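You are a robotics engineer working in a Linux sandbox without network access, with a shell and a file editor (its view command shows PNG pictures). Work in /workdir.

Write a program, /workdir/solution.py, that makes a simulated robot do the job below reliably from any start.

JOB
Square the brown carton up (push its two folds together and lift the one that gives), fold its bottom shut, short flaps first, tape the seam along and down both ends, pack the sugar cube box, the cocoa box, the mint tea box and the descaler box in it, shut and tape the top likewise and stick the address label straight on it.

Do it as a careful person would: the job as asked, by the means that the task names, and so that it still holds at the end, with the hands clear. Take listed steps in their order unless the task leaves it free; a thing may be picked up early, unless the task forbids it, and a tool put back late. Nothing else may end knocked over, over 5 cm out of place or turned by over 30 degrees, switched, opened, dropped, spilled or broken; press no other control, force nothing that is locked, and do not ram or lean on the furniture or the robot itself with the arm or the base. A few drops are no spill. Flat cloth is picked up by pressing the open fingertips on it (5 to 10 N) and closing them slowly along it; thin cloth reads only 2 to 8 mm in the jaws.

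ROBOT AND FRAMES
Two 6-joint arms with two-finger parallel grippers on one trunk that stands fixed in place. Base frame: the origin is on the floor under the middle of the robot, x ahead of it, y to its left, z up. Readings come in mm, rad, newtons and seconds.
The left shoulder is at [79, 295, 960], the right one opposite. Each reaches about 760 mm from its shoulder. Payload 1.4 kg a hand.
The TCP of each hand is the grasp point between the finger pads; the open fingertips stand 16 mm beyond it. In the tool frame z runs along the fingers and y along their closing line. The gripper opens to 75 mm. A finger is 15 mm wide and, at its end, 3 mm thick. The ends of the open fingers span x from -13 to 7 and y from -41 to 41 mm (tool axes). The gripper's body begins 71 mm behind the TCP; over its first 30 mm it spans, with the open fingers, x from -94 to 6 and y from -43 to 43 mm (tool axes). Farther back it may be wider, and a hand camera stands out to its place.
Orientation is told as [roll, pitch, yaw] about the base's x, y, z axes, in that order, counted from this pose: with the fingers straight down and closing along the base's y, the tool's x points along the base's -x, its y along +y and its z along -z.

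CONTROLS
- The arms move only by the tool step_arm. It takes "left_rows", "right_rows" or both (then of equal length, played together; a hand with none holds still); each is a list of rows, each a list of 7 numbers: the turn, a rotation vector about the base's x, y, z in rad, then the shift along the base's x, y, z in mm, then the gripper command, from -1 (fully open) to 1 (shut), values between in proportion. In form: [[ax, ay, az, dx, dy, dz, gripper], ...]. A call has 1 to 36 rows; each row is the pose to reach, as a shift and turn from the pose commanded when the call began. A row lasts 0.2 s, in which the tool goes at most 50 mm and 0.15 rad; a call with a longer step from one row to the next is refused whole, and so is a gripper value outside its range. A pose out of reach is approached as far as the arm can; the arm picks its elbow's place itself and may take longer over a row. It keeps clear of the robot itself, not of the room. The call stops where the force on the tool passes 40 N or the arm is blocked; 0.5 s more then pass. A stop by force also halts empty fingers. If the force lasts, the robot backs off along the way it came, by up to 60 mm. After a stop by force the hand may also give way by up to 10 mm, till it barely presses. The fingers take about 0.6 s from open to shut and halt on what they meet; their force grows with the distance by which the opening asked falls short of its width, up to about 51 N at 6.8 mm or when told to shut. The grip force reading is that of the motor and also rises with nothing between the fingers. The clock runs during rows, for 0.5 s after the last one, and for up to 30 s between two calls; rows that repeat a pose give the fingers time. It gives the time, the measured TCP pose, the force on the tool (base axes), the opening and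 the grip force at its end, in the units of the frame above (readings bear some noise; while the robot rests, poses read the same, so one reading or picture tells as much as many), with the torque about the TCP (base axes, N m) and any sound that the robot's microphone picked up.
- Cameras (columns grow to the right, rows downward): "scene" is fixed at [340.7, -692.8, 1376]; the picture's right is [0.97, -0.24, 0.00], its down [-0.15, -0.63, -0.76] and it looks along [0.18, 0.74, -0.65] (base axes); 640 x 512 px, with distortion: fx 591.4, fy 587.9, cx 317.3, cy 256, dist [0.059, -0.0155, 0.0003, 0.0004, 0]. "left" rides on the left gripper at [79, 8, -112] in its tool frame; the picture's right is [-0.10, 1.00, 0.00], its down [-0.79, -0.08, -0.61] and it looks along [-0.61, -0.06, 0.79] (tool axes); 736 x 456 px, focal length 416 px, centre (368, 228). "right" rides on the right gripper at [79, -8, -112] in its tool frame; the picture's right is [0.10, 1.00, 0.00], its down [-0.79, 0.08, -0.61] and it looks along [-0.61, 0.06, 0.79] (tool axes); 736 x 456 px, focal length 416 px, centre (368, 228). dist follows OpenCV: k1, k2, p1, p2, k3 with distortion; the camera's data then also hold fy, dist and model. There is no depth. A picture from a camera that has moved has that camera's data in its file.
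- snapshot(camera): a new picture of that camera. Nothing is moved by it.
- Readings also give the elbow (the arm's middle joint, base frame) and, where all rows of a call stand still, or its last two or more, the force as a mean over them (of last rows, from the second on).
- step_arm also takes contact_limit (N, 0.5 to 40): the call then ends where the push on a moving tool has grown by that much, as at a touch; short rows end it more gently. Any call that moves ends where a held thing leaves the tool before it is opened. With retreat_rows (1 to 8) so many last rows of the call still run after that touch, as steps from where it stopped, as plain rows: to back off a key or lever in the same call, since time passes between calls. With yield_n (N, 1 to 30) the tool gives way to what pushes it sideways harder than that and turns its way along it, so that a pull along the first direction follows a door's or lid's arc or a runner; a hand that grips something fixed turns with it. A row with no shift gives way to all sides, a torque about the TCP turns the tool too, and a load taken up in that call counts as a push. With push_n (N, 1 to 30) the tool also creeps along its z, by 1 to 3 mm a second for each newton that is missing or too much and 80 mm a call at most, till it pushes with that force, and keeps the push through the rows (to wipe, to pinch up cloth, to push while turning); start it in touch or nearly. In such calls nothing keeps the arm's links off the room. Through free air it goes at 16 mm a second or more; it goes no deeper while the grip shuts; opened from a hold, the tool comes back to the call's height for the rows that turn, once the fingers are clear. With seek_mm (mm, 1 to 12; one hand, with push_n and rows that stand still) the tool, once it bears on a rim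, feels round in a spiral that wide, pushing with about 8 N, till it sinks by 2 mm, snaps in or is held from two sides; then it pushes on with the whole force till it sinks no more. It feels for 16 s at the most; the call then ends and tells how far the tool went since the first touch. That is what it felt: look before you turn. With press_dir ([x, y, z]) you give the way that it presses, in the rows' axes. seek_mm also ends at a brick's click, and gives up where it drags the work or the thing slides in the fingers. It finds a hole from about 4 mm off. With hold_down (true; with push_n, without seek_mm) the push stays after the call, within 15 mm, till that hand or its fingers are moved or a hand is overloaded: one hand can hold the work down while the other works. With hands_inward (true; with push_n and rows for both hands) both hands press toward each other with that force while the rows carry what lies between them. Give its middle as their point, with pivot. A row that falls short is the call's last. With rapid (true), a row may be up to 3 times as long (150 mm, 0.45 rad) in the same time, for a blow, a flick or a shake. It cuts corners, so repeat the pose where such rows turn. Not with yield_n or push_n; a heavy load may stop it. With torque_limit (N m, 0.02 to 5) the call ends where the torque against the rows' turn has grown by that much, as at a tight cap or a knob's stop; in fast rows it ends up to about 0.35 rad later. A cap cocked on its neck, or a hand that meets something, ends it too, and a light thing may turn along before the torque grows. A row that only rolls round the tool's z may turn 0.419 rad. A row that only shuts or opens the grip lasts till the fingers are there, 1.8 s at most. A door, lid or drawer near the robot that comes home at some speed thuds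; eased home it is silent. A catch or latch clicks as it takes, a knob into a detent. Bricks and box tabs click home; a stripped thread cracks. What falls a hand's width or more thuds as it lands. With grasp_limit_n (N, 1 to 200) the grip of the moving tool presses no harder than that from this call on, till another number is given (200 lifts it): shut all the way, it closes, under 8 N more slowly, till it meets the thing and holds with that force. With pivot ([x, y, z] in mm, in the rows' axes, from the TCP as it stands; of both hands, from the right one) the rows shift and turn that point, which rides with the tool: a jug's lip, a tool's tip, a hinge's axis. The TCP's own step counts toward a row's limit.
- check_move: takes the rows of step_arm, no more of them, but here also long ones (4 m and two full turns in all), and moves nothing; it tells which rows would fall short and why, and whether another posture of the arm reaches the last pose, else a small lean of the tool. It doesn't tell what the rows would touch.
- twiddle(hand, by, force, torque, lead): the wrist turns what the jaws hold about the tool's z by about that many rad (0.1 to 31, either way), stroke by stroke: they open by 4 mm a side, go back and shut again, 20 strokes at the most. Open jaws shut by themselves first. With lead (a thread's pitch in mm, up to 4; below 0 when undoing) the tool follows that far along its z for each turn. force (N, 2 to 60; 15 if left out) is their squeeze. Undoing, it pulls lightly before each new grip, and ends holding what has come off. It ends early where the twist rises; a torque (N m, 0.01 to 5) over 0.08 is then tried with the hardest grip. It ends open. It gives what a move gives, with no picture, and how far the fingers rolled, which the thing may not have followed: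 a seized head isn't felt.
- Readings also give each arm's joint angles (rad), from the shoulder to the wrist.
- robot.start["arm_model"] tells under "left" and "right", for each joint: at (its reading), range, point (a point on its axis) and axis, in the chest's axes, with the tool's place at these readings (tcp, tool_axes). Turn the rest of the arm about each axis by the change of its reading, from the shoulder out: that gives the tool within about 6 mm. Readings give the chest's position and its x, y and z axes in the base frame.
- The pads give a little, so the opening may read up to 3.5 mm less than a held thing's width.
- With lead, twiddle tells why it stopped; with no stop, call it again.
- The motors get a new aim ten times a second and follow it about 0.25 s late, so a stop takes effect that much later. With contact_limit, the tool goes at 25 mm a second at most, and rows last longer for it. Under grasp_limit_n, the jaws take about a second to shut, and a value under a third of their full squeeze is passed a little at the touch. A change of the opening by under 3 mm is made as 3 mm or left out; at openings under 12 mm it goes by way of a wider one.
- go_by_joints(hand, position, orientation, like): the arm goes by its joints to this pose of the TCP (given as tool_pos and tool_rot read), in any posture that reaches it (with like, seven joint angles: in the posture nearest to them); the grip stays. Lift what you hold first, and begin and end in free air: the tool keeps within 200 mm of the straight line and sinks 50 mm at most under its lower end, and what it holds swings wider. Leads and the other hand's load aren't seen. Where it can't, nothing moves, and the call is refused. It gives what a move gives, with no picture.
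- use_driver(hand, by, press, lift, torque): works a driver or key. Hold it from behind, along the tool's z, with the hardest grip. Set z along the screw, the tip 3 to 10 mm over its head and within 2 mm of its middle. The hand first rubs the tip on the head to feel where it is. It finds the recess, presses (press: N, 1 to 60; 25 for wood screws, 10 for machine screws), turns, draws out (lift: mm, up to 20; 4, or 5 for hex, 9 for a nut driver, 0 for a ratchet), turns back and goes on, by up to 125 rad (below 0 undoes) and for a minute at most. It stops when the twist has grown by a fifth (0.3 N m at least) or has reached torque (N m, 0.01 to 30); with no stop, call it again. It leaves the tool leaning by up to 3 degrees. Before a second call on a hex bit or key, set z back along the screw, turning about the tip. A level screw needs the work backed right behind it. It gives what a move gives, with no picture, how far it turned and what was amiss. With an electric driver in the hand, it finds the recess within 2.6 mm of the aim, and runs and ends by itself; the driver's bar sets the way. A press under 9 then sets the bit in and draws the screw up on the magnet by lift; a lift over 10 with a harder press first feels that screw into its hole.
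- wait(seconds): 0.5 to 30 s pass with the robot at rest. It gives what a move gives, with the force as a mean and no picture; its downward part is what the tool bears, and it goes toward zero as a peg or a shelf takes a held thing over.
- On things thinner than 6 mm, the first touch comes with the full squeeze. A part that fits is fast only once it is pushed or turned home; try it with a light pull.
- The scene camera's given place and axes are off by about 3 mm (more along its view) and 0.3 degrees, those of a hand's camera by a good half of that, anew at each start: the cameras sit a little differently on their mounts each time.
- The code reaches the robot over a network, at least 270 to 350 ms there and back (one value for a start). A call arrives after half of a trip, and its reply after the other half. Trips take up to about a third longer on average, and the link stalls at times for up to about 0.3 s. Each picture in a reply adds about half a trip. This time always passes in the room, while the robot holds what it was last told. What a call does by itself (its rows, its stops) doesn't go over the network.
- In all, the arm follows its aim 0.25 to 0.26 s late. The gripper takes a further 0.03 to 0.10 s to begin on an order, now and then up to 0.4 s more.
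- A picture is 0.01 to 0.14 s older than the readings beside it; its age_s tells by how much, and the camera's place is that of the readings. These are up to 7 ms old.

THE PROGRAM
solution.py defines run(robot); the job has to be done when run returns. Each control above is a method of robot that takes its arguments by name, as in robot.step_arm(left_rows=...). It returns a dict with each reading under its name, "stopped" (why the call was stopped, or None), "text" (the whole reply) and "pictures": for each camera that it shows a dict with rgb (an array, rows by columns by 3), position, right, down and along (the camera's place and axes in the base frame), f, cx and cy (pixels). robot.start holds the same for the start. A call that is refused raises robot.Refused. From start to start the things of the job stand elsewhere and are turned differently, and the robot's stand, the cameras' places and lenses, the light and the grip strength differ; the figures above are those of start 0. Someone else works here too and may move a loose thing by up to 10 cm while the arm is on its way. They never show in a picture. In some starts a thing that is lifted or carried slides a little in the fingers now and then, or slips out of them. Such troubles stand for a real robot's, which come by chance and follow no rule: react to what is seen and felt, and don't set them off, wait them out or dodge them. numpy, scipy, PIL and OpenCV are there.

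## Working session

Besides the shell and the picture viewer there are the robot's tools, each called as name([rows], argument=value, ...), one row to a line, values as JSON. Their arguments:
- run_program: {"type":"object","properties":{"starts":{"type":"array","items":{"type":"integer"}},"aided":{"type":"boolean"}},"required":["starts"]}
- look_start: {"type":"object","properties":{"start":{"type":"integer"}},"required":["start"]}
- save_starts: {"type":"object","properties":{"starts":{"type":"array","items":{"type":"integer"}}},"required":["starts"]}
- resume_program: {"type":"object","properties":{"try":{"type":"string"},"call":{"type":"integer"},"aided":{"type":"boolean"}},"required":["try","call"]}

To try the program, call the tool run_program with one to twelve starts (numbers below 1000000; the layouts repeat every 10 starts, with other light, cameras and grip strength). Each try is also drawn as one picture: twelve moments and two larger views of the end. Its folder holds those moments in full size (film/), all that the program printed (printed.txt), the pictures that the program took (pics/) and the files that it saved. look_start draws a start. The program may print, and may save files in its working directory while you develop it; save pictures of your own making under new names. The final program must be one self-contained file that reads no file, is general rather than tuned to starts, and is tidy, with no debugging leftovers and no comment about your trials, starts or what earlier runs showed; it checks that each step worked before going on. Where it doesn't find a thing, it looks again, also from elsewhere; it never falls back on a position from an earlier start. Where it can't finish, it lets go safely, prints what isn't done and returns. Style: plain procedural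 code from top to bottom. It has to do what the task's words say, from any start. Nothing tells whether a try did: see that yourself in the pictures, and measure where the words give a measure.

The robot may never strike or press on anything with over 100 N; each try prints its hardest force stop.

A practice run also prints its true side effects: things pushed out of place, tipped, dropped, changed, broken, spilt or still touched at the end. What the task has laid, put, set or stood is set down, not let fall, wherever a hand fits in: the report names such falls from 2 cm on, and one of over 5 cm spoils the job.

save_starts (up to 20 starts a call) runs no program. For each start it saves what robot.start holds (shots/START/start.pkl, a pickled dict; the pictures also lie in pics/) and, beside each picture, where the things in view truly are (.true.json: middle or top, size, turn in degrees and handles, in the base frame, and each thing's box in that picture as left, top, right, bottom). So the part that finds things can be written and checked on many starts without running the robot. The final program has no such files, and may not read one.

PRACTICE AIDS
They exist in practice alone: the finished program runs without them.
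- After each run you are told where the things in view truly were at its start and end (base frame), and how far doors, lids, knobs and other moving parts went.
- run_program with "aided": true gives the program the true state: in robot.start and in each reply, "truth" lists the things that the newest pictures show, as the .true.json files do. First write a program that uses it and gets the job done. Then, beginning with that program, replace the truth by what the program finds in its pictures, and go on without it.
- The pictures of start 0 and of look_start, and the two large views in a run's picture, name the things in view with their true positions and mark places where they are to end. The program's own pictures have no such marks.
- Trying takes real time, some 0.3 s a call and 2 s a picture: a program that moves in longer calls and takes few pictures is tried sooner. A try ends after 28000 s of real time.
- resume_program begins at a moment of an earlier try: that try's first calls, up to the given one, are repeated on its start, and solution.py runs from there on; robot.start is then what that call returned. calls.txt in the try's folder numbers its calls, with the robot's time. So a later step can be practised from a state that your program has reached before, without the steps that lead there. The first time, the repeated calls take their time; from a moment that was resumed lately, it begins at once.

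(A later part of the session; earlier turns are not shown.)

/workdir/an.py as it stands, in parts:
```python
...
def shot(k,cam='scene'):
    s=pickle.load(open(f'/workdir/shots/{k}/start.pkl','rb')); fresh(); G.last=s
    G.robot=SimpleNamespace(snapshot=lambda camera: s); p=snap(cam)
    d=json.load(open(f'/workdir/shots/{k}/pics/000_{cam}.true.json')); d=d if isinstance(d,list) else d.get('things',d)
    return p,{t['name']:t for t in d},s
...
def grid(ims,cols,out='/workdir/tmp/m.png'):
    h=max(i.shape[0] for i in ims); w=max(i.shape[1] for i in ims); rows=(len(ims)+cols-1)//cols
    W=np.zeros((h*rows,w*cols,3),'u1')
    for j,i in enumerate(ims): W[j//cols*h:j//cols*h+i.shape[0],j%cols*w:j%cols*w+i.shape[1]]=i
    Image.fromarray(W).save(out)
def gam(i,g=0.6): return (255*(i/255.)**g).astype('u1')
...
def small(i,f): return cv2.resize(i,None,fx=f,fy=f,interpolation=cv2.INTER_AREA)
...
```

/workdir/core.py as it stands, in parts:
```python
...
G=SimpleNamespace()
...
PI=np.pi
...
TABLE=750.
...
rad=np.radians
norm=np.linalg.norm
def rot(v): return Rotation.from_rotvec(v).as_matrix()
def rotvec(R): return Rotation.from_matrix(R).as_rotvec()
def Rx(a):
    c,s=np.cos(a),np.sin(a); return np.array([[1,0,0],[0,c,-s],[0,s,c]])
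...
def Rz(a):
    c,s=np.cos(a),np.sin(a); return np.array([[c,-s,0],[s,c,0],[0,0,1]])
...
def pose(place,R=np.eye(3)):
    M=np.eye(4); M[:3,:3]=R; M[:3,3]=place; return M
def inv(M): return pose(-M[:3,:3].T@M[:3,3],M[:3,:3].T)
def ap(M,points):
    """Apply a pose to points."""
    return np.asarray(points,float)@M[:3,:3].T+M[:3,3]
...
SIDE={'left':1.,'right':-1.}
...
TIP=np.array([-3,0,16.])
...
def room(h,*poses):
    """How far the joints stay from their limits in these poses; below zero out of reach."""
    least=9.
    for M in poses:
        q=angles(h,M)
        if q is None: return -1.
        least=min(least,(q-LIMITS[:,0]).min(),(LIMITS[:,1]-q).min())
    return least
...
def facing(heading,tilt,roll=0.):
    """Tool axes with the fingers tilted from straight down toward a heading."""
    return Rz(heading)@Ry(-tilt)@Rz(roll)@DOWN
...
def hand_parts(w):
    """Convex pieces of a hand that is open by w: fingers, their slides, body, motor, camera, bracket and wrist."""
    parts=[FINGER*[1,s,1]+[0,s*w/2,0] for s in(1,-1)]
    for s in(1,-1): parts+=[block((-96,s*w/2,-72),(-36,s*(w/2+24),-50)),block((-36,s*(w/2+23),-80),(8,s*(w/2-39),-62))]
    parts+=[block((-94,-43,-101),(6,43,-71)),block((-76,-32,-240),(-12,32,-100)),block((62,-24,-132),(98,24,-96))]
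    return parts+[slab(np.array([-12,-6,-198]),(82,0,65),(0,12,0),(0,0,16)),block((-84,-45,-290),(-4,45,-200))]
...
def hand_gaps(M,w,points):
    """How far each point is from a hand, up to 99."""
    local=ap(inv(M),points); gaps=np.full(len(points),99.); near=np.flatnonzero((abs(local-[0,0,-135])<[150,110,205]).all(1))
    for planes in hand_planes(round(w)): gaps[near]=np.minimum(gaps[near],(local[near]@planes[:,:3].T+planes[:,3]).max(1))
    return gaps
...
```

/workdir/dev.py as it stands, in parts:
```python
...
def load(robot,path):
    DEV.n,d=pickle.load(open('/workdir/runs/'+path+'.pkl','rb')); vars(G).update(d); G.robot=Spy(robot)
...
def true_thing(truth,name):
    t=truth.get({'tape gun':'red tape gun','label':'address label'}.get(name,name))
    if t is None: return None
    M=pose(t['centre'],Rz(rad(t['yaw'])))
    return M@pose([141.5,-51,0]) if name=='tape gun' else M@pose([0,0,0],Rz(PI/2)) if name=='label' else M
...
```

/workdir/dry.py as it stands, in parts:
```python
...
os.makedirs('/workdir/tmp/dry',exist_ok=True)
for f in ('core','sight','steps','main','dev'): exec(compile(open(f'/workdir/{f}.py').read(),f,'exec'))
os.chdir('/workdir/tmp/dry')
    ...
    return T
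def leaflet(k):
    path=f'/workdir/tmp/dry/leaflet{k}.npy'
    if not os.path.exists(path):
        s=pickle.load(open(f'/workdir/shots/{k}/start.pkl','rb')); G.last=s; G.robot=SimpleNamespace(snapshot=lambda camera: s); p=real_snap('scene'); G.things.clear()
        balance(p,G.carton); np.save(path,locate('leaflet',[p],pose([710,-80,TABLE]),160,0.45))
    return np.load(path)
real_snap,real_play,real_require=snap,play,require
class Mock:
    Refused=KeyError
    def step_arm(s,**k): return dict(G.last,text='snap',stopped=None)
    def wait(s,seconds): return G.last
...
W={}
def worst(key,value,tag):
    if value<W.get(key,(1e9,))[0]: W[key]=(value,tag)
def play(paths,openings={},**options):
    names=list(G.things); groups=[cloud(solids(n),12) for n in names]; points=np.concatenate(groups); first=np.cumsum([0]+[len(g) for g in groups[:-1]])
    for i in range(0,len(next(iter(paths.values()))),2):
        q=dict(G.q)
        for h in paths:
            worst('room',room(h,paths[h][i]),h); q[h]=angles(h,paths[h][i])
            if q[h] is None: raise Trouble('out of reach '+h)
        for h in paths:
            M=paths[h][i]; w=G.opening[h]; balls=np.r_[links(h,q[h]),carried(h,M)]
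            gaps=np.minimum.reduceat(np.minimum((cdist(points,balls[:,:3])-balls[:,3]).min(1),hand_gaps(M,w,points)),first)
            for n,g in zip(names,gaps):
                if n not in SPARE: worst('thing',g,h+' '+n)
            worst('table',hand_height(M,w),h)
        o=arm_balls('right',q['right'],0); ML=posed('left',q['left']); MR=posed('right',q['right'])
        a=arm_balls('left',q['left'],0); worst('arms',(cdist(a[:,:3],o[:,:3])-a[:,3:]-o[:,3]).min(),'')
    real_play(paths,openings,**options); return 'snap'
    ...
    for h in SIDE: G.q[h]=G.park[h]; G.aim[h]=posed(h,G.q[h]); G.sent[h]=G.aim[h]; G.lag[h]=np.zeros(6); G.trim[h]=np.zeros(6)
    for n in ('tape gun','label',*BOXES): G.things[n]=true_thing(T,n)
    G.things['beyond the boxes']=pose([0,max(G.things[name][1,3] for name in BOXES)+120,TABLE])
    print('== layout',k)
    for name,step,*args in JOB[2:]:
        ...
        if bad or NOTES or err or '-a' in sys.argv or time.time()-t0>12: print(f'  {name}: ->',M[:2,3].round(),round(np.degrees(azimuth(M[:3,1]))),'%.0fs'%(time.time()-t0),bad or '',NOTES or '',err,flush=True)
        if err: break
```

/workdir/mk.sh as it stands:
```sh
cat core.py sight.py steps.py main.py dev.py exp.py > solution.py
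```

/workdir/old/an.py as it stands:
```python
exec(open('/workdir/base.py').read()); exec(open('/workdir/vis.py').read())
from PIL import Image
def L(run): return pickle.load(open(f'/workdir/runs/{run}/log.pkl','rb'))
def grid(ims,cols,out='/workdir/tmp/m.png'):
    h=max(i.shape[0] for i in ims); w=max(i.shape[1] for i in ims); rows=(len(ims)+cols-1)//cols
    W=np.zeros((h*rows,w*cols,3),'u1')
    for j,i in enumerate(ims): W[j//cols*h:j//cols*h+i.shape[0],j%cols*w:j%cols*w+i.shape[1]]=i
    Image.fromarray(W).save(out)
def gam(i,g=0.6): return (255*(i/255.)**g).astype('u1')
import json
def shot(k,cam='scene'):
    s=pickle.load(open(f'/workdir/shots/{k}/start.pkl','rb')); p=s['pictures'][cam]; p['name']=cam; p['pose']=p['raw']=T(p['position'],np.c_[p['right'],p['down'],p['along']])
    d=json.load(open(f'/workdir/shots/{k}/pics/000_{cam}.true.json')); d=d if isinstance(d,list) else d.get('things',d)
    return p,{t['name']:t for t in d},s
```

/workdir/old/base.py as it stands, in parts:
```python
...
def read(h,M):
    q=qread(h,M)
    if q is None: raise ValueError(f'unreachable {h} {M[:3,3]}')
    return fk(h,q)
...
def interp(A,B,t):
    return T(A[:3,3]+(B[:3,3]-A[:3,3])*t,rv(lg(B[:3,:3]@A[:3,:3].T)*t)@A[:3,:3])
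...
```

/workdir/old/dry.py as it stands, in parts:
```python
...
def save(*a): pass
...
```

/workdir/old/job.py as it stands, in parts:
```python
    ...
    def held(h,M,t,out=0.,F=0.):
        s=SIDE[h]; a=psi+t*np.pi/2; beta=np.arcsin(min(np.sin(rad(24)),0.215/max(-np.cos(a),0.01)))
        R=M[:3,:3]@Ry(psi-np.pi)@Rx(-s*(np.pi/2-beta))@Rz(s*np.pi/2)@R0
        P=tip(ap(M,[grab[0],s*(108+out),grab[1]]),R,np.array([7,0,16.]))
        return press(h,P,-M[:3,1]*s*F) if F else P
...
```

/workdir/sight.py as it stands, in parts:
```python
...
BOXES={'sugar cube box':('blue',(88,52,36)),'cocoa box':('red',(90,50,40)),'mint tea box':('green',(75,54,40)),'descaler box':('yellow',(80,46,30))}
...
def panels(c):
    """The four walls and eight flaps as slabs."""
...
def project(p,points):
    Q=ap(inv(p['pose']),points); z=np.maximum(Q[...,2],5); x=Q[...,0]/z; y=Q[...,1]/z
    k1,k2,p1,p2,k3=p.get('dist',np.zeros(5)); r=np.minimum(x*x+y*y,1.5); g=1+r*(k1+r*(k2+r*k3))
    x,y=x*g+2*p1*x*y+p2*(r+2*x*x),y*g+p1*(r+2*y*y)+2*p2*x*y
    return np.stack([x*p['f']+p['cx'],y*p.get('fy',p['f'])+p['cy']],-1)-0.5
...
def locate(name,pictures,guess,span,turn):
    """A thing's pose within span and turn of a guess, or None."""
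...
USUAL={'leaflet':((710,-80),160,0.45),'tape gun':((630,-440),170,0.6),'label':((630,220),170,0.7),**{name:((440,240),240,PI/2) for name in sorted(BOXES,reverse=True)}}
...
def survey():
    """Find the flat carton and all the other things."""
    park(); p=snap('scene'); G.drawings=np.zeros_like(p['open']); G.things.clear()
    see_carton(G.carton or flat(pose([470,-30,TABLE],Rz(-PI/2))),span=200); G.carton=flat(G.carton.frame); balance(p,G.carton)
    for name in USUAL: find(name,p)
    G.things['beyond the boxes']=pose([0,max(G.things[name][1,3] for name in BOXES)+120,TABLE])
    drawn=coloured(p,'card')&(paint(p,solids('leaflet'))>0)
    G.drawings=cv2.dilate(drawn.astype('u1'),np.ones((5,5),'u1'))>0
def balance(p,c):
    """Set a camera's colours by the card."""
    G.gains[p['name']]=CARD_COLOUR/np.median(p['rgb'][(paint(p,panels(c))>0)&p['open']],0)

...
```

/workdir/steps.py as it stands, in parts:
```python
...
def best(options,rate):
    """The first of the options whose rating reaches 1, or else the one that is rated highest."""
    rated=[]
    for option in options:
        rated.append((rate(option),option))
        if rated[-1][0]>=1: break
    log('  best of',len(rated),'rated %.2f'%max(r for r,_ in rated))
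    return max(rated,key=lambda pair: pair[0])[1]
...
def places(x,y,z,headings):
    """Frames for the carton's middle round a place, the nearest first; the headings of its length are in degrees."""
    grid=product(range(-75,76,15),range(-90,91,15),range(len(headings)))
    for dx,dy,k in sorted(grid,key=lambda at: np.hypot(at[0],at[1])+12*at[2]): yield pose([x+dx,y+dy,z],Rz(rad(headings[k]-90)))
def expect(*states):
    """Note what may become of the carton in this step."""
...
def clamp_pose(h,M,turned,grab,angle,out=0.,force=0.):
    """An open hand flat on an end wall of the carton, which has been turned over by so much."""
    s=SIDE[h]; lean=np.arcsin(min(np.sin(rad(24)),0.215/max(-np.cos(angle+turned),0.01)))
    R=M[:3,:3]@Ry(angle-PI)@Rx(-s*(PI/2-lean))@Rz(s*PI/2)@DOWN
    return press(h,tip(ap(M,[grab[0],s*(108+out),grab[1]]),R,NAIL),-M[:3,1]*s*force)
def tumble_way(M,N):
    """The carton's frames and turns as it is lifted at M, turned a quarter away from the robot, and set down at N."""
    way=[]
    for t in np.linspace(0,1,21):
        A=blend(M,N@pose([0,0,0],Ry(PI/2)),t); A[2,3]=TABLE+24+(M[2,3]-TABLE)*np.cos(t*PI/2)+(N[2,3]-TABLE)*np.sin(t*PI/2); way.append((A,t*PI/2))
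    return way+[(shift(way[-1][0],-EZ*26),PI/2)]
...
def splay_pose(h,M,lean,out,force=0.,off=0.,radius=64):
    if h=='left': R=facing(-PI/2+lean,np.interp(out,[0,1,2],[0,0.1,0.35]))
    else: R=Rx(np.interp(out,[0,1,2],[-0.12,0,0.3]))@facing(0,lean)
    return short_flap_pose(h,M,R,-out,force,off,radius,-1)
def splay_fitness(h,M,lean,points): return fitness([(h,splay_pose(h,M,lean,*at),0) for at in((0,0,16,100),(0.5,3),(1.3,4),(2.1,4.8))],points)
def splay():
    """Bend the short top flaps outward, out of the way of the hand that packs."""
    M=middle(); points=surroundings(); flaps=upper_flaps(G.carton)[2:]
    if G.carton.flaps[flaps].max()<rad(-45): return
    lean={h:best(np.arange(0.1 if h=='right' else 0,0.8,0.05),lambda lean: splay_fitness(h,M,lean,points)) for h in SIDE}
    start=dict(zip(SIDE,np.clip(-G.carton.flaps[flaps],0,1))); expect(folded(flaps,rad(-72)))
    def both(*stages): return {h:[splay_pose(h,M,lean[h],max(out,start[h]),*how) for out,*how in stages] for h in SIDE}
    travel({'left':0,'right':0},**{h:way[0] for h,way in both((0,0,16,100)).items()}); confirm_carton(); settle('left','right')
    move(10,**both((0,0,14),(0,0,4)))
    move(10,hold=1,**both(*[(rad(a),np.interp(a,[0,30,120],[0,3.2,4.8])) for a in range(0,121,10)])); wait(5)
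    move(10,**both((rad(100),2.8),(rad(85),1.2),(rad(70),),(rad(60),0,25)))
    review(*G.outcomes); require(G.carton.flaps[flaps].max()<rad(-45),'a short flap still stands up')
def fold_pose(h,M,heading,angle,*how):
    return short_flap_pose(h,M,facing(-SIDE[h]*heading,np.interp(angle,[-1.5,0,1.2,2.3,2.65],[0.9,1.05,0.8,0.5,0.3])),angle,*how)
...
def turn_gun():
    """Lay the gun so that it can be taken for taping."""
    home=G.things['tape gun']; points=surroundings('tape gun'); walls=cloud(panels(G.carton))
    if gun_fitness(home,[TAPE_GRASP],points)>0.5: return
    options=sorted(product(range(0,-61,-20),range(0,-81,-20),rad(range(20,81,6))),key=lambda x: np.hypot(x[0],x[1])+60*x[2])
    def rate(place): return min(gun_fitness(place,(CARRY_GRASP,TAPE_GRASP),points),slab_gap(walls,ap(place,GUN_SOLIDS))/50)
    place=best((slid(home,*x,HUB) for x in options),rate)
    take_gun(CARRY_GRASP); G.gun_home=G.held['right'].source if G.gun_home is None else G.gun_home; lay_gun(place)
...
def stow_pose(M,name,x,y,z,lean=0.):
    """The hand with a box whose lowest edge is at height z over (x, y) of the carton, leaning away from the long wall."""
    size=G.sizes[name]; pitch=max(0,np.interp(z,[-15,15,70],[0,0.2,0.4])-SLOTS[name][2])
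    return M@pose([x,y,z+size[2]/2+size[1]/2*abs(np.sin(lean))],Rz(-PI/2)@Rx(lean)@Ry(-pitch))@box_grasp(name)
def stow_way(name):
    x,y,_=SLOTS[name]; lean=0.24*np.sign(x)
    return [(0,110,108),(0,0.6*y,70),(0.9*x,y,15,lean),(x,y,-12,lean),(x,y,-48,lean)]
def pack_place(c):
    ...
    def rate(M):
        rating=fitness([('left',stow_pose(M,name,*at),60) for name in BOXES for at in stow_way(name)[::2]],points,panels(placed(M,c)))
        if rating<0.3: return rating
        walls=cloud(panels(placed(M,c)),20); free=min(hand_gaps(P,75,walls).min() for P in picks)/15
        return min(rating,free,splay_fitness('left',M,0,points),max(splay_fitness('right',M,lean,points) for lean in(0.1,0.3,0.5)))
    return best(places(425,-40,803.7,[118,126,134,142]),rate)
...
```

```bash
cd /workdir && python3 - <<'EOF'
s=open('dry.py').read()
s=s.replace("""def leaflet(k):
    path=f'/workdir/tmp/dry/leaflet{k}.npy'""","""def leaflet(k,name='leaflet'):
    path=f'/workdir/tmp/dry/{name}{k}.npy'""")
s=s.replace("np.save(path,locate('leaflet',[p],pose([710,-80,TABLE]),160,0.45))","np.save(path,locate(name,[p],pose([*USUAL[name][0],TABLE]),*USUAL[name][1:]))").replace("p=real_snap('scene'); G.things.clear()","p=real_snap('scene')")
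s=s.replace("G.things[n]=true_thing(T,n)","G.things[n]=true_thing(T,n) if true_thing(T,n) is not None else leaflet(k,n); G.robot=Mock()")
s=s.replace("compile(open(f'/workdir/{f}.py').read(),f,'exec')","compile(open(f'/workdir/{f}.py').read(),f'/workdir/{f}.py','exec')")
open('dry.py','w').write(s)
EOF
python3 dry.py 2 -a
```

```text
Traceback (most recent call last):
  File "/workdir/dry.py", line 66, in <module>
    for n in ('tape gun','label',*BOXES): G.things[n]=true_thing(T,n) if true_thing(T,n) is not None else leaflet(k,n); G.robot=Mock()
                                                                                                          ~~~~~~~^^^^^
  File "/workdir/dry.py", line 22, in leaflet
    return np.load(path)
           ~~~~~~~^^^^^^
ValueError: Object arrays cannot be loaded when allow_pickle=False
```

```bash
cd /workdir && rm -f tmp/dry/*.npy && python3 - <<'EOF'
s=open('dry.py').read()
a=s.index("    if not os.path.exists(path):"); b=s.index("    return np.load(path)")
s=s[:a]+"""    for j in range(k,50,10):
        if os.path.exists(path): break
        s=pickle.load(open(f'/workdir/shots/{j}/start.pkl','rb')); G.last=s; G.robot=SimpleNamespace(snapshot=lambda camera: s); p=real_snap('scene')
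        balance(p,G.carton); M=locate(name,[p],pose([*USUAL[name][0],TABLE]),*USUAL[name][1:])
        if M is not None: np.save(path,M)
    if not os.path.exists(path): print('MISSING',k,name); return {2:pose([614,269,825],Rz(0))}[k]
"""+s[b:]
open('dry.py','w').write(s)
EOF
python3 dry.py 2 -a
```

```text
== layout 2
  open the carton: -> [435. -84.] 90 2s ['thing 0.76 right tape gun']  
  square the carton: -> [435. -20.] 90 8s ['table -5.85 left']  
  turn the bottom up: -> [435.  -5.] 90 16s ['thing 5.57 right tape gun'] ['best of 315 rated 0.37'] 
  fold the short bottom flaps: -> [435.  -5.] 90 1s   
  move the carton for taping: -> [490. -85.] 140 11s   
  fold the far long flap: -> [490. -85.] 140 0s   
  fold the near long flap: -> [490. -85.] 140 1s   
  turn the tape gun: -> [490. -85.] 140 1s   
  tape the seam: -> [490. -85.] 140 11s   
  move the carton for turning: -> [500. -30.] 90 2s   
  lay the carton down: -> [435. -35.] 90 6s ['thing -3.20 right tape gun'] ['best of 315 rated 0.38'] 
  stand the carton up: -> [380. -10.] 126 5s ['thing 2.05 right tape gun']  
  move the carton for packing: -> [380. -10.] 126 2s   
  splay the short top flaps: -> [380. -10.] 126 1s ['arms -27.64 ']  
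  pack the sugar cube box: -> [380. -10.] 126 2s   
  pack the cocoa box: -> [380. -10.] 126 1s   
  pack the mint tea box: -> [380. -10.] 126 3s   
  pack the descaler box: -> [380. -10.] 126 4s   
  fold the short top flaps: -> [380. -10.] 126 15s ['room 0.04 left'] ['best of 14 rated 0.29', 'best of 14 rated 0.67'] 
  move the carton for taping: -> [520. -85.] 140 8s ['thing -5.29 right tape gun'] ['best of 715 rated 0.74'] 
  fold the far long flap: -> [520. -85.] 140 2s   
  fold the near long flap: -> [520. -85.] 140 1s   
  turn the tape gun: -> [520. -85.] 140 0s   
  tape the seam: -> [520. -85.] 140 6s ['room -0.08 right', 'arms -19.31 '] ['route right 3 lack 9'] 
  put the tape gun back: -> [520. -85.] 140 1s   
  stick the label on: -> [520. -85.] 140 2s   
```

```bash
cd /workdir && cat > t.py <<'EOF'
exec(open('an.py').read())
c=[]
for k in range(50):
    p,t,s=shot(k); u=project(p,np.array([[480,-750,750.]]))[0]
    if 0<u[0]<640 and 0<u[1]<512: c.append(k)
print(c); ims=[]
for k in [k for k in c if k%10 in (1,2,8)][:2]+[k for k in c if k%10 in (5,7)][:2]:
    p,t,s=shot(k); im=gam(p['rgb']).copy()
    for y in (-500,-600,-700):
        for u in project(p,np.array([[x,y,750.] for x in range(250,800,10)])): cv2.circle(im,u.astype(int).tolist(),1,(0,255,0),-1)
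    cv2.putText(im,str(k),(5,25),0,0.8,(255,255,0),2); ims.append(small(im,0.7))
grid(ims,4)
EOF
python3 t.py
```

```text
[5, 45]
```

View /workdir/tmp/m.png

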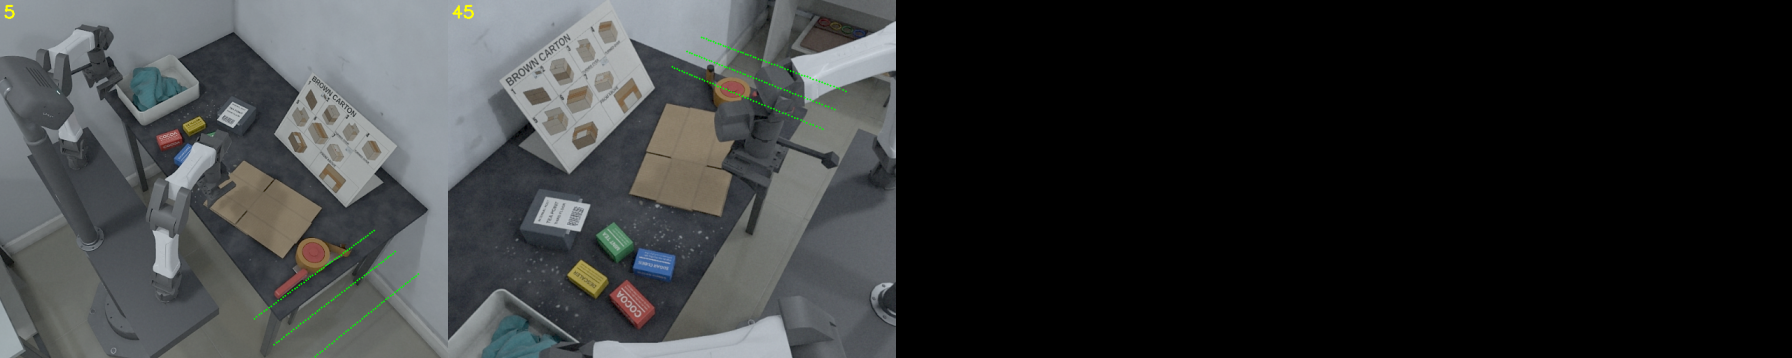

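```bash
cd /workdir && python3 - <<'EOF'
s=open('core.py').read()
s=s.replace("def rot(v): return Rotation.from_rotvec(v).as_matrix()\ndef rotvec(R): return Rotation.from_matrix(R).as_rotvec()","def rot(v): return cv2.Rodrigues(np.asarray(v,float))[0]\ndef rotvec(R): return Rotation.from_matrix(R).as_rotvec()")
open('core.py','w').write(s)
s=open('dry.py').read()
s=s.replace("class Mock:","""real_press=press; PLAIN={}
def press(h,M,force,point=TIP):
    P=real_press(h,M,force,point); PLAIN[P.tobytes()]=M; return P
real_move=move
def move(stride,turn=None,hold=0,openings={},**goals):
    goals={h:way if isinstance(way,list) else [way] for h,way in goals.items()}
    for h,way in goals.items(): worst('room',room(h,*way),h+' pressed')
    return real_move(stride,turn,hold,openings,**{h:[PLAIN.get(P.tobytes(),P) for P in way] for h,way in goals.items()})
class Mock:""")
open('dry.py','w').write(s)
EOF
cat > maps.py <<'EOF'
import sys; sys.argv=sys.argv[:1]+['none']+sys.argv[1:]
exec(open('/workdir/dry.py').read())
G.errors={'left':np.zeros(18),'right':np.zeros(18),'scene':np.zeros(6)}; G.sizes={name:np.array(size,float) for name,(_,size) in BOXES.items()}
XS=range(380,541,20); YS=range(20,-141,-20)
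def show(title,fs,z,phis):
    print(title,' x:',list(XS)); 
    for y in YS: print('%4d '%y+' | '.join(' '.join('%2d'%np.clip(100*f(pose([x,y,z],Rz(rad(phi-90)))),-1,30) if True else '' for x in XS) for f in fs for phi in phis))
EOF
cat > t.py <<'EOF'
exec(open('/workdir/maps.py').read())
def stow(M): return room('left',*[stow_pose(M,n,*at) for n in BOXES for at in stow_way(n)])
def spl(M): return min(max(room(h,*[splay_pose(h,M,lean,*at) for at in((0,0,16,100),(0.5,3),(1.3,4),(2.1,4.8))]) for lean in (0,.2,.4,.6)) for h in SIDE)
def fs(h):
    return lambda M: max(room(h,*[fold_pose(h,M,hd,*st) for st in [(-1.58,0,0,102)]+[(a,f) for a in(0,0.7,1.4,2.3) for f in(0,5)]]) for hd in ((0.8,1.1,1.4) if h=='left' else (0.6,0.9,1.2)))
show('stow 102,118,134',[stow],803.7,[102,118,134])
show('splay',[spl],803.7,[102,118,134])
show('fold left',[fs('left')],803.7,[102,118,134])
show('fold right',[fs('right')],803.7,[102,118,134])
EOF
python3 t.py
```

```text
stow 102,118,134  x: [380, 400, 420, 440, 460, 480, 500, 520, 540]
  20 30 30 30 26 16 -1 -1 -1 -1 | 30 30 30 30 28 10 -1 -1 -1 | 30 30 30 30 30 27 -1 -1 -1
   0 30 30 29 21  4 -1 -1 -1 -1 | 30 30 30 30 22 -1 -1 -1 -1 | 30 30 30 30 30  7 -1 -1 -1
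 -20 30 30 24 15 -1 -1 -1 -1 -1 | 30 30 30 27 -1 -1 -1 -1 -1 | 30 30 30 30 19 -1 -1 -1 -1
 -40 30 27 18 -1 -1 -1 -1 -1 -1 | 30 30 30  9 -1 -1 -1 -1 -1 | 30 30 30 26 -1 -1 -1 -1 -1
 -60 29 21 -1 -1 -1 -1 -1 -1 -1 | 30 30 15 -1 -1 -1 -1 -1 -1 | 30 30 27 -1 -1 -1 -1 -1 -1
 -80 22 -1 -1 -1 -1 -1 -1 -1 -1 | 30 17 -1 -1 -1 -1 -1 -1 -1 | 30 23 -1 -1 -1 -1 -1 -1 -1
-100 -1 -1 -1 -1 -1 -1 -1 -1 -1 | 15 -1 -1 -1 -1 -1 -1 -1 -1 | 15 -1 -1 -1 -1 -1 -1 -1 -1
-120 -1 -1 -1 -1 -1 -1 -1 -1 -1 | -1 -1 -1 -1 -1 -1 -1 -1 -1 | -1 -1 -1 -1 -1 -1 -1 -1 -1
-140 -1 -1 -1 -1 -1 -1 -1 -1 -1 | -1 -1 -1 -1 -1 -1 -1 -1 -1 | -1 -1 -1 -1 -1 -1 -1 -1 -1
splay  x: [380, 400, 420, 440, 460, 480, 500, 520, 540]
  20 15 11  6  0 -1 -1 -1 -1 -1 | 16 12  8  2 -1 -1 -1 -1 -1 | 17 14 10  4 -1 -1 -1 -1 -1
   0 12  7  2 -1 -1 -1 -1 -1 -1 | 13  9  4 -1 -1 -1 -1 -1 -1 | 15 11  6  0 -1 -1 -1 -1 -1
 -20  8  3 -1 -1 -1 -1 -1 -1 -1 |  9  5  0 -1 -1 -1 -1 -1 -1 | 11  7  2 -1 -1 -1 -1 -1 -1
 -40  3 -1 -1 -1 -1 -1 -1 -1 -1 |  5  0 -1 -1 -1 -1 -1 -1 -1 |  8  3 -1 -1 -1 -1 -1 -1 -1
 -60 -1 -1 -1 -1 -1 -1 -1 -1 -1 |  0 -1 -1 -1 -1 -1 -1 -1 -1 |  3 -1 -1 -1 -1 -1 -1 -1 -1
 -80 -1 -1 -1 -1 -1 -1 -1 -1 -1 | -1 -1 -1 -1 -1 -1 -1 -1 -1 | -1 -1 -1 -1 -1 -1 -1 -1 -1
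-100 -1 -1 -1 -1 -1 -1 -1 -1 -1 | -1 -1 -1 -1 -1 -1 -1 -1 -1 | -1 -1 -1 -1 -1 -1 -1 -1 -1
-120 -1 -1 -1 -1 -1 -1 -1 -1 -1 | -1 -1 -1 -1 -1 -1 -1 -1 -1 | -1 -1 -1 -1 -1 -1 -1 -1 -1
-140 -1 -1 -1 -1 -1 -1 -1 -1 -1 | -1 -1 -1 -1 -1 -1 -1 -1 -1 | -1 -1 -1 -1 -1 -1 -1 -1 -1
fold left  x: [380, 400, 420, 440, 460, 480, 500, 520, 540]
  20 30 30 30 30 30 30 30 30 30 | 13 19 26 30 30 30 30 30 30 | 14 14 16 18 22 26 30 30 30
   0 30 30 30 30 30 30 30 30 30 | 11 18 24 30 30 30 30 30 30 | 21 21 22 24 27 30 30 30 30
 -20 30 30 30 30 30 30 30 30 30 | 11 17 24 30 30 30 30 30 30 | 28 28 29 30 30 30 30 30 30
 -40 30 30 30 30 30 30 30 30 30 | 12 18 25 30 30 30 30 30 30 | 30 30 30 30 30 30 30 30 30
 -60 30 30 30 30 30 30 30 30 30 | 17 21 27 30 30 30 30 30 30 | 30 30 30 30 30 30 30 30 30
 -80 30 30 30 30 30 30 30 30 30 | 23 27 30 30 30 30 30 30 30 | 30 30 30 30 30 30 30 30 30
-100 30 30 30 30 30 30 30 30 30 | 30 30 30 30 30 30 30 30 30 | 30 30 30 30 30 30 30 30 30
-120 30 30 30 30 30 30 30 30 30 | 30 30 30 30 30 30 30 30 30 | 30 30 30 30 30 30 30 30 30
-140 30 30 30 30 30 30 30 30  5 | 30 30 30 30 30 30 30 30 21 | 30 30 30 30 30 30 30 30 27
fold right  x: [380, 400, 420, 440, 460, 480, 500, 520, 540]
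  20 30 30 30 30 30 30 30 30 30 | 30 30 30 30 30 30 30 30 30 | 30 30 30 30 30 17 -1 -1 -1
   0 30 30 30 30 30 30 30 30 30 | 30 30 30 30 30 30 30 30 30 | 30 30 30 30 30 14 -1 -1 -1
 -20 30 30 30 30 30 30 30 30 30 | 30 30 30 30 30 30 30 30 30 | 30 30 30 30 30  9 -1 -1 -1
 -40 30 30 30 30 30 30 30 30 30 | 30 30 30 30 30 30 30 30 30 | 30 30 30 30 30  0 -1 -1 -1
 -60 30 30 30 30 30 30 30 30 30 | 30 30 30 30 30 30 30 30 30 | 30 30 30 30 30 -1 -1 -1 -1
 -80 30 30 30 30 30 30 30 30 30 | 30 30 30 30 30 30 30 30 30 | 30 30 30 30 25 -1 -1 -1 -1
-100 30 30 30 30 30 30 30 30 30 | 30 30 30 30 30 30 30 30 30 | 30 30 30 30 15 -1 -1 -1 -1
-120 30 30 30 30 30 30 30 30 30 | 30 30 30 30 30 30 30 30 30 | 30 30 30 30 -1 -1 -1 -1 -1
-140 30 30 30 30 30 30 30 30 30 | 30 30 30 30 30 30 30 30 17 | 30 30 30 23 -1 -1 -1 -1 -1
```

```bash
cd /workdir && python3 - <<'EOF'
s=open('steps.py').read()
s=s.replace("""    if h=='left': R=facing(-PI/2+lean,np.interp(out,[0,1,2],[0,0.1,0.35]))
    else: R=Rx(np.interp(out,[0,1,2],[-0.12,0,0.3]))@facing(0,lean)
""","""    R=facing(-PI/2,lean) if h=='left' else Rx(np.interp(out,[0,1,2],[-0.12,0,0.3]))@facing(0,lean)
""")
s=s.replace("best(np.arange(0.1 if h=='right' else 0,0.8,0.05),","best(np.arange(0.25,0.7,0.05),")
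s=s.replace("return min(rating,free,splay_fitness('left',M,0,points),max(splay_fitness('right',M,lean,points) for lean in(0.1,0.3,0.5)))","return min(rating,free,*[max(splay_fitness(h,M,lean,points) for lean in(0.25,0.45)) for h in SIDE])")
s=s.replace("""key=lambda at: np.hypot(at[0],at[1])+12*at[2]): yield pose([x+dx,y+dy,z],Rz(rad(headings[k]-90)))""","""key=lambda at: np.hypot(at[0],at[1])+12*at[2]):
        if x+dx>G.table_front+75: yield pose([x+dx,y+dy,z],Rz(rad(headings[k]-90)))""")
s=s.replace("product(range(0,-61,-20),range(0,-81,-20),rad(range(20,81,6)))","product(range(0,-101,-20),[-25],rad(range(20,81,6)))")
open('steps.py','w').write(s)
s=open('sight.py').read()
s=s.replace("""    G.things['beyond the boxes']=""","""    G.table_front=np.concatenate([panels(G.carton),*map(solids,BOXES)])[...,0].min()
    G.things['beyond the boxes']=""")
open('sight.py','w').write(s)
s=open('dry.py').read()
s=s.replace("""    print('== layout',k)""","""    G.table_front=np.concatenate([panels(G.carton),*map(solids,BOXES)])[...,0].min(); print('== layout',k,'front',G.table_front.round())""")
open('dry.py','w').write(s)
EOF
(python3 dry.py 0 1 2 3 4 > tmp/d1.txt 2>&1 &  python3 dry.py 5 6 7 8 9 > tmp/d2.txt 2>&1; wait); cat tmp/d1.txt tmp/d2.txt | cut -c1-200
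```

```text
== layout 0 front 311.0
  open the carton: -> [ 495. -114.] 90 1s ['thing 5.18 right tape gun']  
  turn the bottom up: -> [435. -20.] 90 33s   
  tape the seam: -> [490. -85.] 140 3s   the roller does not go round an edge
== layout 1 front 318.0
  open the carton: -> [465. -99.] 90 1s ['thing 3.48 right tape gun']  
  turn the bottom up: -> [435.  -5.] 90 6s  ['best of 315 rated 0.63'] 
  tape the seam: -> [490. -85.] 140 4s   the roller does not go round an edge
== layout 2 front 315.0
  open the carton: -> [435. -84.] 90 2s ['thing 3.85 right tape gun']  
  turn the bottom up: -> [435.  -5.] 90 14s ['thing 5.57 right tape gun'] ['best of 315 rated 0.37'] 
  tape the seam: -> [490. -85.] 140 4s   the roller does not go round an edge
== layout 3 front 307.0
  open the carton: -> [ 420. -144.] 90 2s ['thing -1.02 left label']  
  turn the bottom up: -> [450. -20.] 90 42s  ['best of 315 rated 0.61'] 
  tape the seam: -> [490. -85.] 140 3s   the roller does not go round an edge
== layout 4 front 265.0
  open the carton: -> [ 480. -159.] 90 3s ['thing 1.75 left label'] ['best of 143 rated 0.60'] 
  turn the bottom up: -> [435. -20.] 90 7s ['thing -2.07 left label'] ['best of 315 rated -0.12'] 
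  tape the seam: -> [490. -85.] 140 2s   the roller does not go round an edge
== layout 5 front 358.0
  open the carton: -> [ 480. -129.] 90 1s ['thing -8.39 right tape gun']  
  turn the bottom up: -> [435. -20.] 90 6s ['thing 4.40 left beyond the boxes'] ['best of 315 rated 0.40'] 
  tape the seam: -> [490. -85.] 140 2s   the roller does not go round an edge
== layout 6 front 250.0
  turn the bottom up: -> [435. -20.] 90 8s  ['best of 315 rated 0.70'] 
  tape the seam: -> [490. -85.] 140 3s   the roller does not go round an edge
== layout 7 front 350.0
  open the carton: -> [ 480. -144.] 90 1s ['thing -6.57 left mint tea box']  
  turn the bottom up: -> [435. -20.] 90 26s ['thing -2.63 left beyond the boxes'] ['best of 315 rated 0.01'] 
  tape the seam: -> [490. -85.] 140 3s   the roller does not go round an edge
== layout 8 front 239.0
  open the carton: -> [420. -84.] 90 3s ['thing -6.32 right tape gun'] ['best of 143 rated 0.36'] 
  square the carton: -> [420. -20.] 90 6s ['thing 4.80 right tape gun']  
  turn the bottom up: -> [420. -20.] 90 6s ['thing 6.93 right tape gun'] ['best of 315 rated 0.52'] 
  tape the seam: -> [490. -85.] 140 5s   the roller does not go round an edge
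== layout 9 front 298.0
  open the carton: -> [ 480. -114.] 90 1s ['thing -7.50 right tape gun']  
  turn the bottom up: -> [435. -20.] 90 39s  ['best of 315 rated 0.83', 'route left 1 lack 6'] 
  tape the seam: -> [490. -85.] 140 3s   the roller does not go round an edge
```

```bash
cd /workdir && python3 - <<'EOF'
s=open('dry.py').read()
s=s.replace("[PLAIN.get(P.tobytes(),P) for P in way]","[P if G.held[h] and h=='right' else PLAIN.get(P.tobytes(),P) for P in way]")
s=s.replace("""                if n not in SPARE: worst('thing',g,h+' '+n)""","""                if n not in SPARE and g<W.get('thing',(1e9,))[0]:
                    P=groups[names.index(n)]; j=hand_gaps(M,w,P).argmin(); worst('thing',g,f'{h} {n} tcp{M[:3,3].round()} at{P[j].round()} tool{ap(inv(M),P[j]).round()}')""")
s=s.replace("        if err: break","        if err or name==os.environ.get('UPTO'): break")
open('dry.py','w').write(s)
EOF
export UPTO='open the carton'; python3 dry.py 0 1 2 3 4 5 7 8 9 2>&1 | cut -c1-200
cat > t.py <<'EOF'
exec(open('/workdir/maps.py').read())
M=pose([480,-40,828]); N=pose([435,-20,877]); way=tumble_way(M,N)
names='finger finger slide slide slide slide body motor camera bracket wrist'.split()
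for title,M,N,grab in (('up',M,N,(-22,42)),('down',pose([500,-30,877]),pose([480,-20,828]),(-55,15))):
  way=tumble_way(M,N)
  for angle in (80,95,110):
    for at in [(M,0),way[10],way[-1]]:
        P=clamp_pose('left',*at,grab,rad(angle)); parts=[ap(P,x) for x in hand_parts(36)]; k=np.argmin([x[:,2].min() for x in parts[2:]])+2
        print(title,angle,P[:3,3].round(),'z',P[:3,2].round(2)*100,'lowest',names[k],parts[k][parts[k][:,2].argmin()].round(),'room %.2f %.2f'%tuple(room(h,clamp_pose(h,*at,grab,rad(angle),0,9)) for h in SIDE))
EOF
python3 t.py
```

```text
== layout 0 front 311.0
  open the carton: -> [ 495. -114.] 90 1s ['thing 5.18 right tape gun tcp[ 425. -316.  770.] at[ 500. -370.  808.] tool[-87. -21. -45.]']  
== layout 1 front 318.0
  open the carton: -> [465. -99.] 90 1s ['thing 3.48 right tape gun tcp[ 428. -248.  770.] at[ 501. -316.  808.] tool[-93. -27. -47.]']  
== layout 2 front 315.0
  open the carton: -> [435. -84.] 90 1s ['thing 3.85 right tape gun tcp[ 452. -226.  770.] at[ 541. -264.  808.] tool[-89. -28. -47.]']  
== layout 3 front 307.0
  open the carton: -> [ 420. -144.] 90 2s ['thing -1.02 left label tcp[471.  61. 766.] at[559. 116. 825.] tool[-86.  42. -72.]']  
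== layout 4 front 265.0
  open the carton: -> [ 480. -159.] 90 3s ['thing 1.75 left label tcp[433.  41. 766.] at[529. 108. 825.] tool[-96.  43. -78.]'] ['best of 143 rated 0.60'] 
== layout 5 front 358.0
  open the carton: -> [ 480. -129.] 90 1s ['thing -8.39 right tape gun tcp[ 574. -380.  770.] at[ 571. -400.  808.] tool[ -8.  -8. -41.]']  
== layout 7 front 350.0
  open the carton: -> [ 480. -144.] 90 1s ['thing -6.57 left mint tea box tcp[538.  83. 767.] at[536.  97. 790.] tool[ -1.   7. -26.]']  
== layout 8 front 239.0
  open the carton: -> [420. -84.] 90 3s ['thing -6.32 right tape gun tcp[ 481. -267.  770.] at[ 485. -288.  808.] tool[  1. -11. -42.]'] ['best of 143 rated 0.36'] 
== layout 9 front 298.0
  open the carton: -> [ 480. -114.] 90 1s ['thing -7.50 right tape gun tcp[ 419. -311.  770.] at[ 450. -336.  808.] tool[-34. -10. -42.]']  
up 80 [458.  85. 870.] z [ 40. -91.   7.] lowest wrist [353. 352. 806.] room -0.18 -0.28
up 80 [472.  95. 964.] z [ 31. -93. -21.] lowest slide [506. 178. 889.] room 0.38 0.27
up 80 [478. 105. 894.] z [  4. -98. -22.] lowest slide [451. 175. 805.] room 0.20 0.18
up 95 [458.  85. 870.] z [ 41. -91.  -4.] lowest body [511. 189. 822.] room 0.07 0.12
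up 95 [473.  95. 963.] z [ 18. -96. -22.] lowest slide [491. 170. 876.] room 0.30 0.20
up 95 [477. 105. 894.] z [ -2. -98. -22.] lowest slide [511. 175. 807.] room 0.19 0.19
up 110 [458.  85. 870.] z [ 38. -91. -14.] lowest slide [507. 170. 808.] room 0.35 0.26
up 110 [473.  95. 961.] z [ 10. -97. -22.] lowest slide [469. 167. 870.] room 0.23 0.18
up 110 [476. 105. 894.] z [ -8. -97. -21.] lowest slide [487. 176. 803.] room 0.18 0.21
down 80 [445.  95. 892.] z [ 40. -91.   7.] lowest wrist [340. 362. 828.] room -0.19 -0.26
down 80 [462. 100. 968.] z [ 31. -93. -21.] lowest slide [496. 183. 893.] room 0.39 0.28
down 80 [496. 105. 878.] z [  4. -98. -22.] lowest slide [469. 175. 789.] room 0.20 0.18
down 95 [445.  95. 892.] z [ 41. -91.  -4.] lowest body [498. 199. 844.] room 0.09 0.13
down 95 [463. 100. 967.] z [ 18. -96. -22.] lowest slide [481. 175. 880.] room 0.29 0.21
down 95 [495. 105. 878.] z [ -2. -98. -22.] lowest slide [529. 175. 791.] room 0.18 0.19
down 110 [445.  95. 892.] z [ 38. -91. -14.] lowest slide [494. 180. 830.] room 0.39 0.29
down 110 [463. 100. 966.] z [ 10. -97. -22.] lowest slide [459. 172. 874.] room 0.24 0.18
down 110 [494. 105. 878.] z [ -8. -97. -21.] lowest slide [505. 176. 787.] room 0.18 0.21
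```

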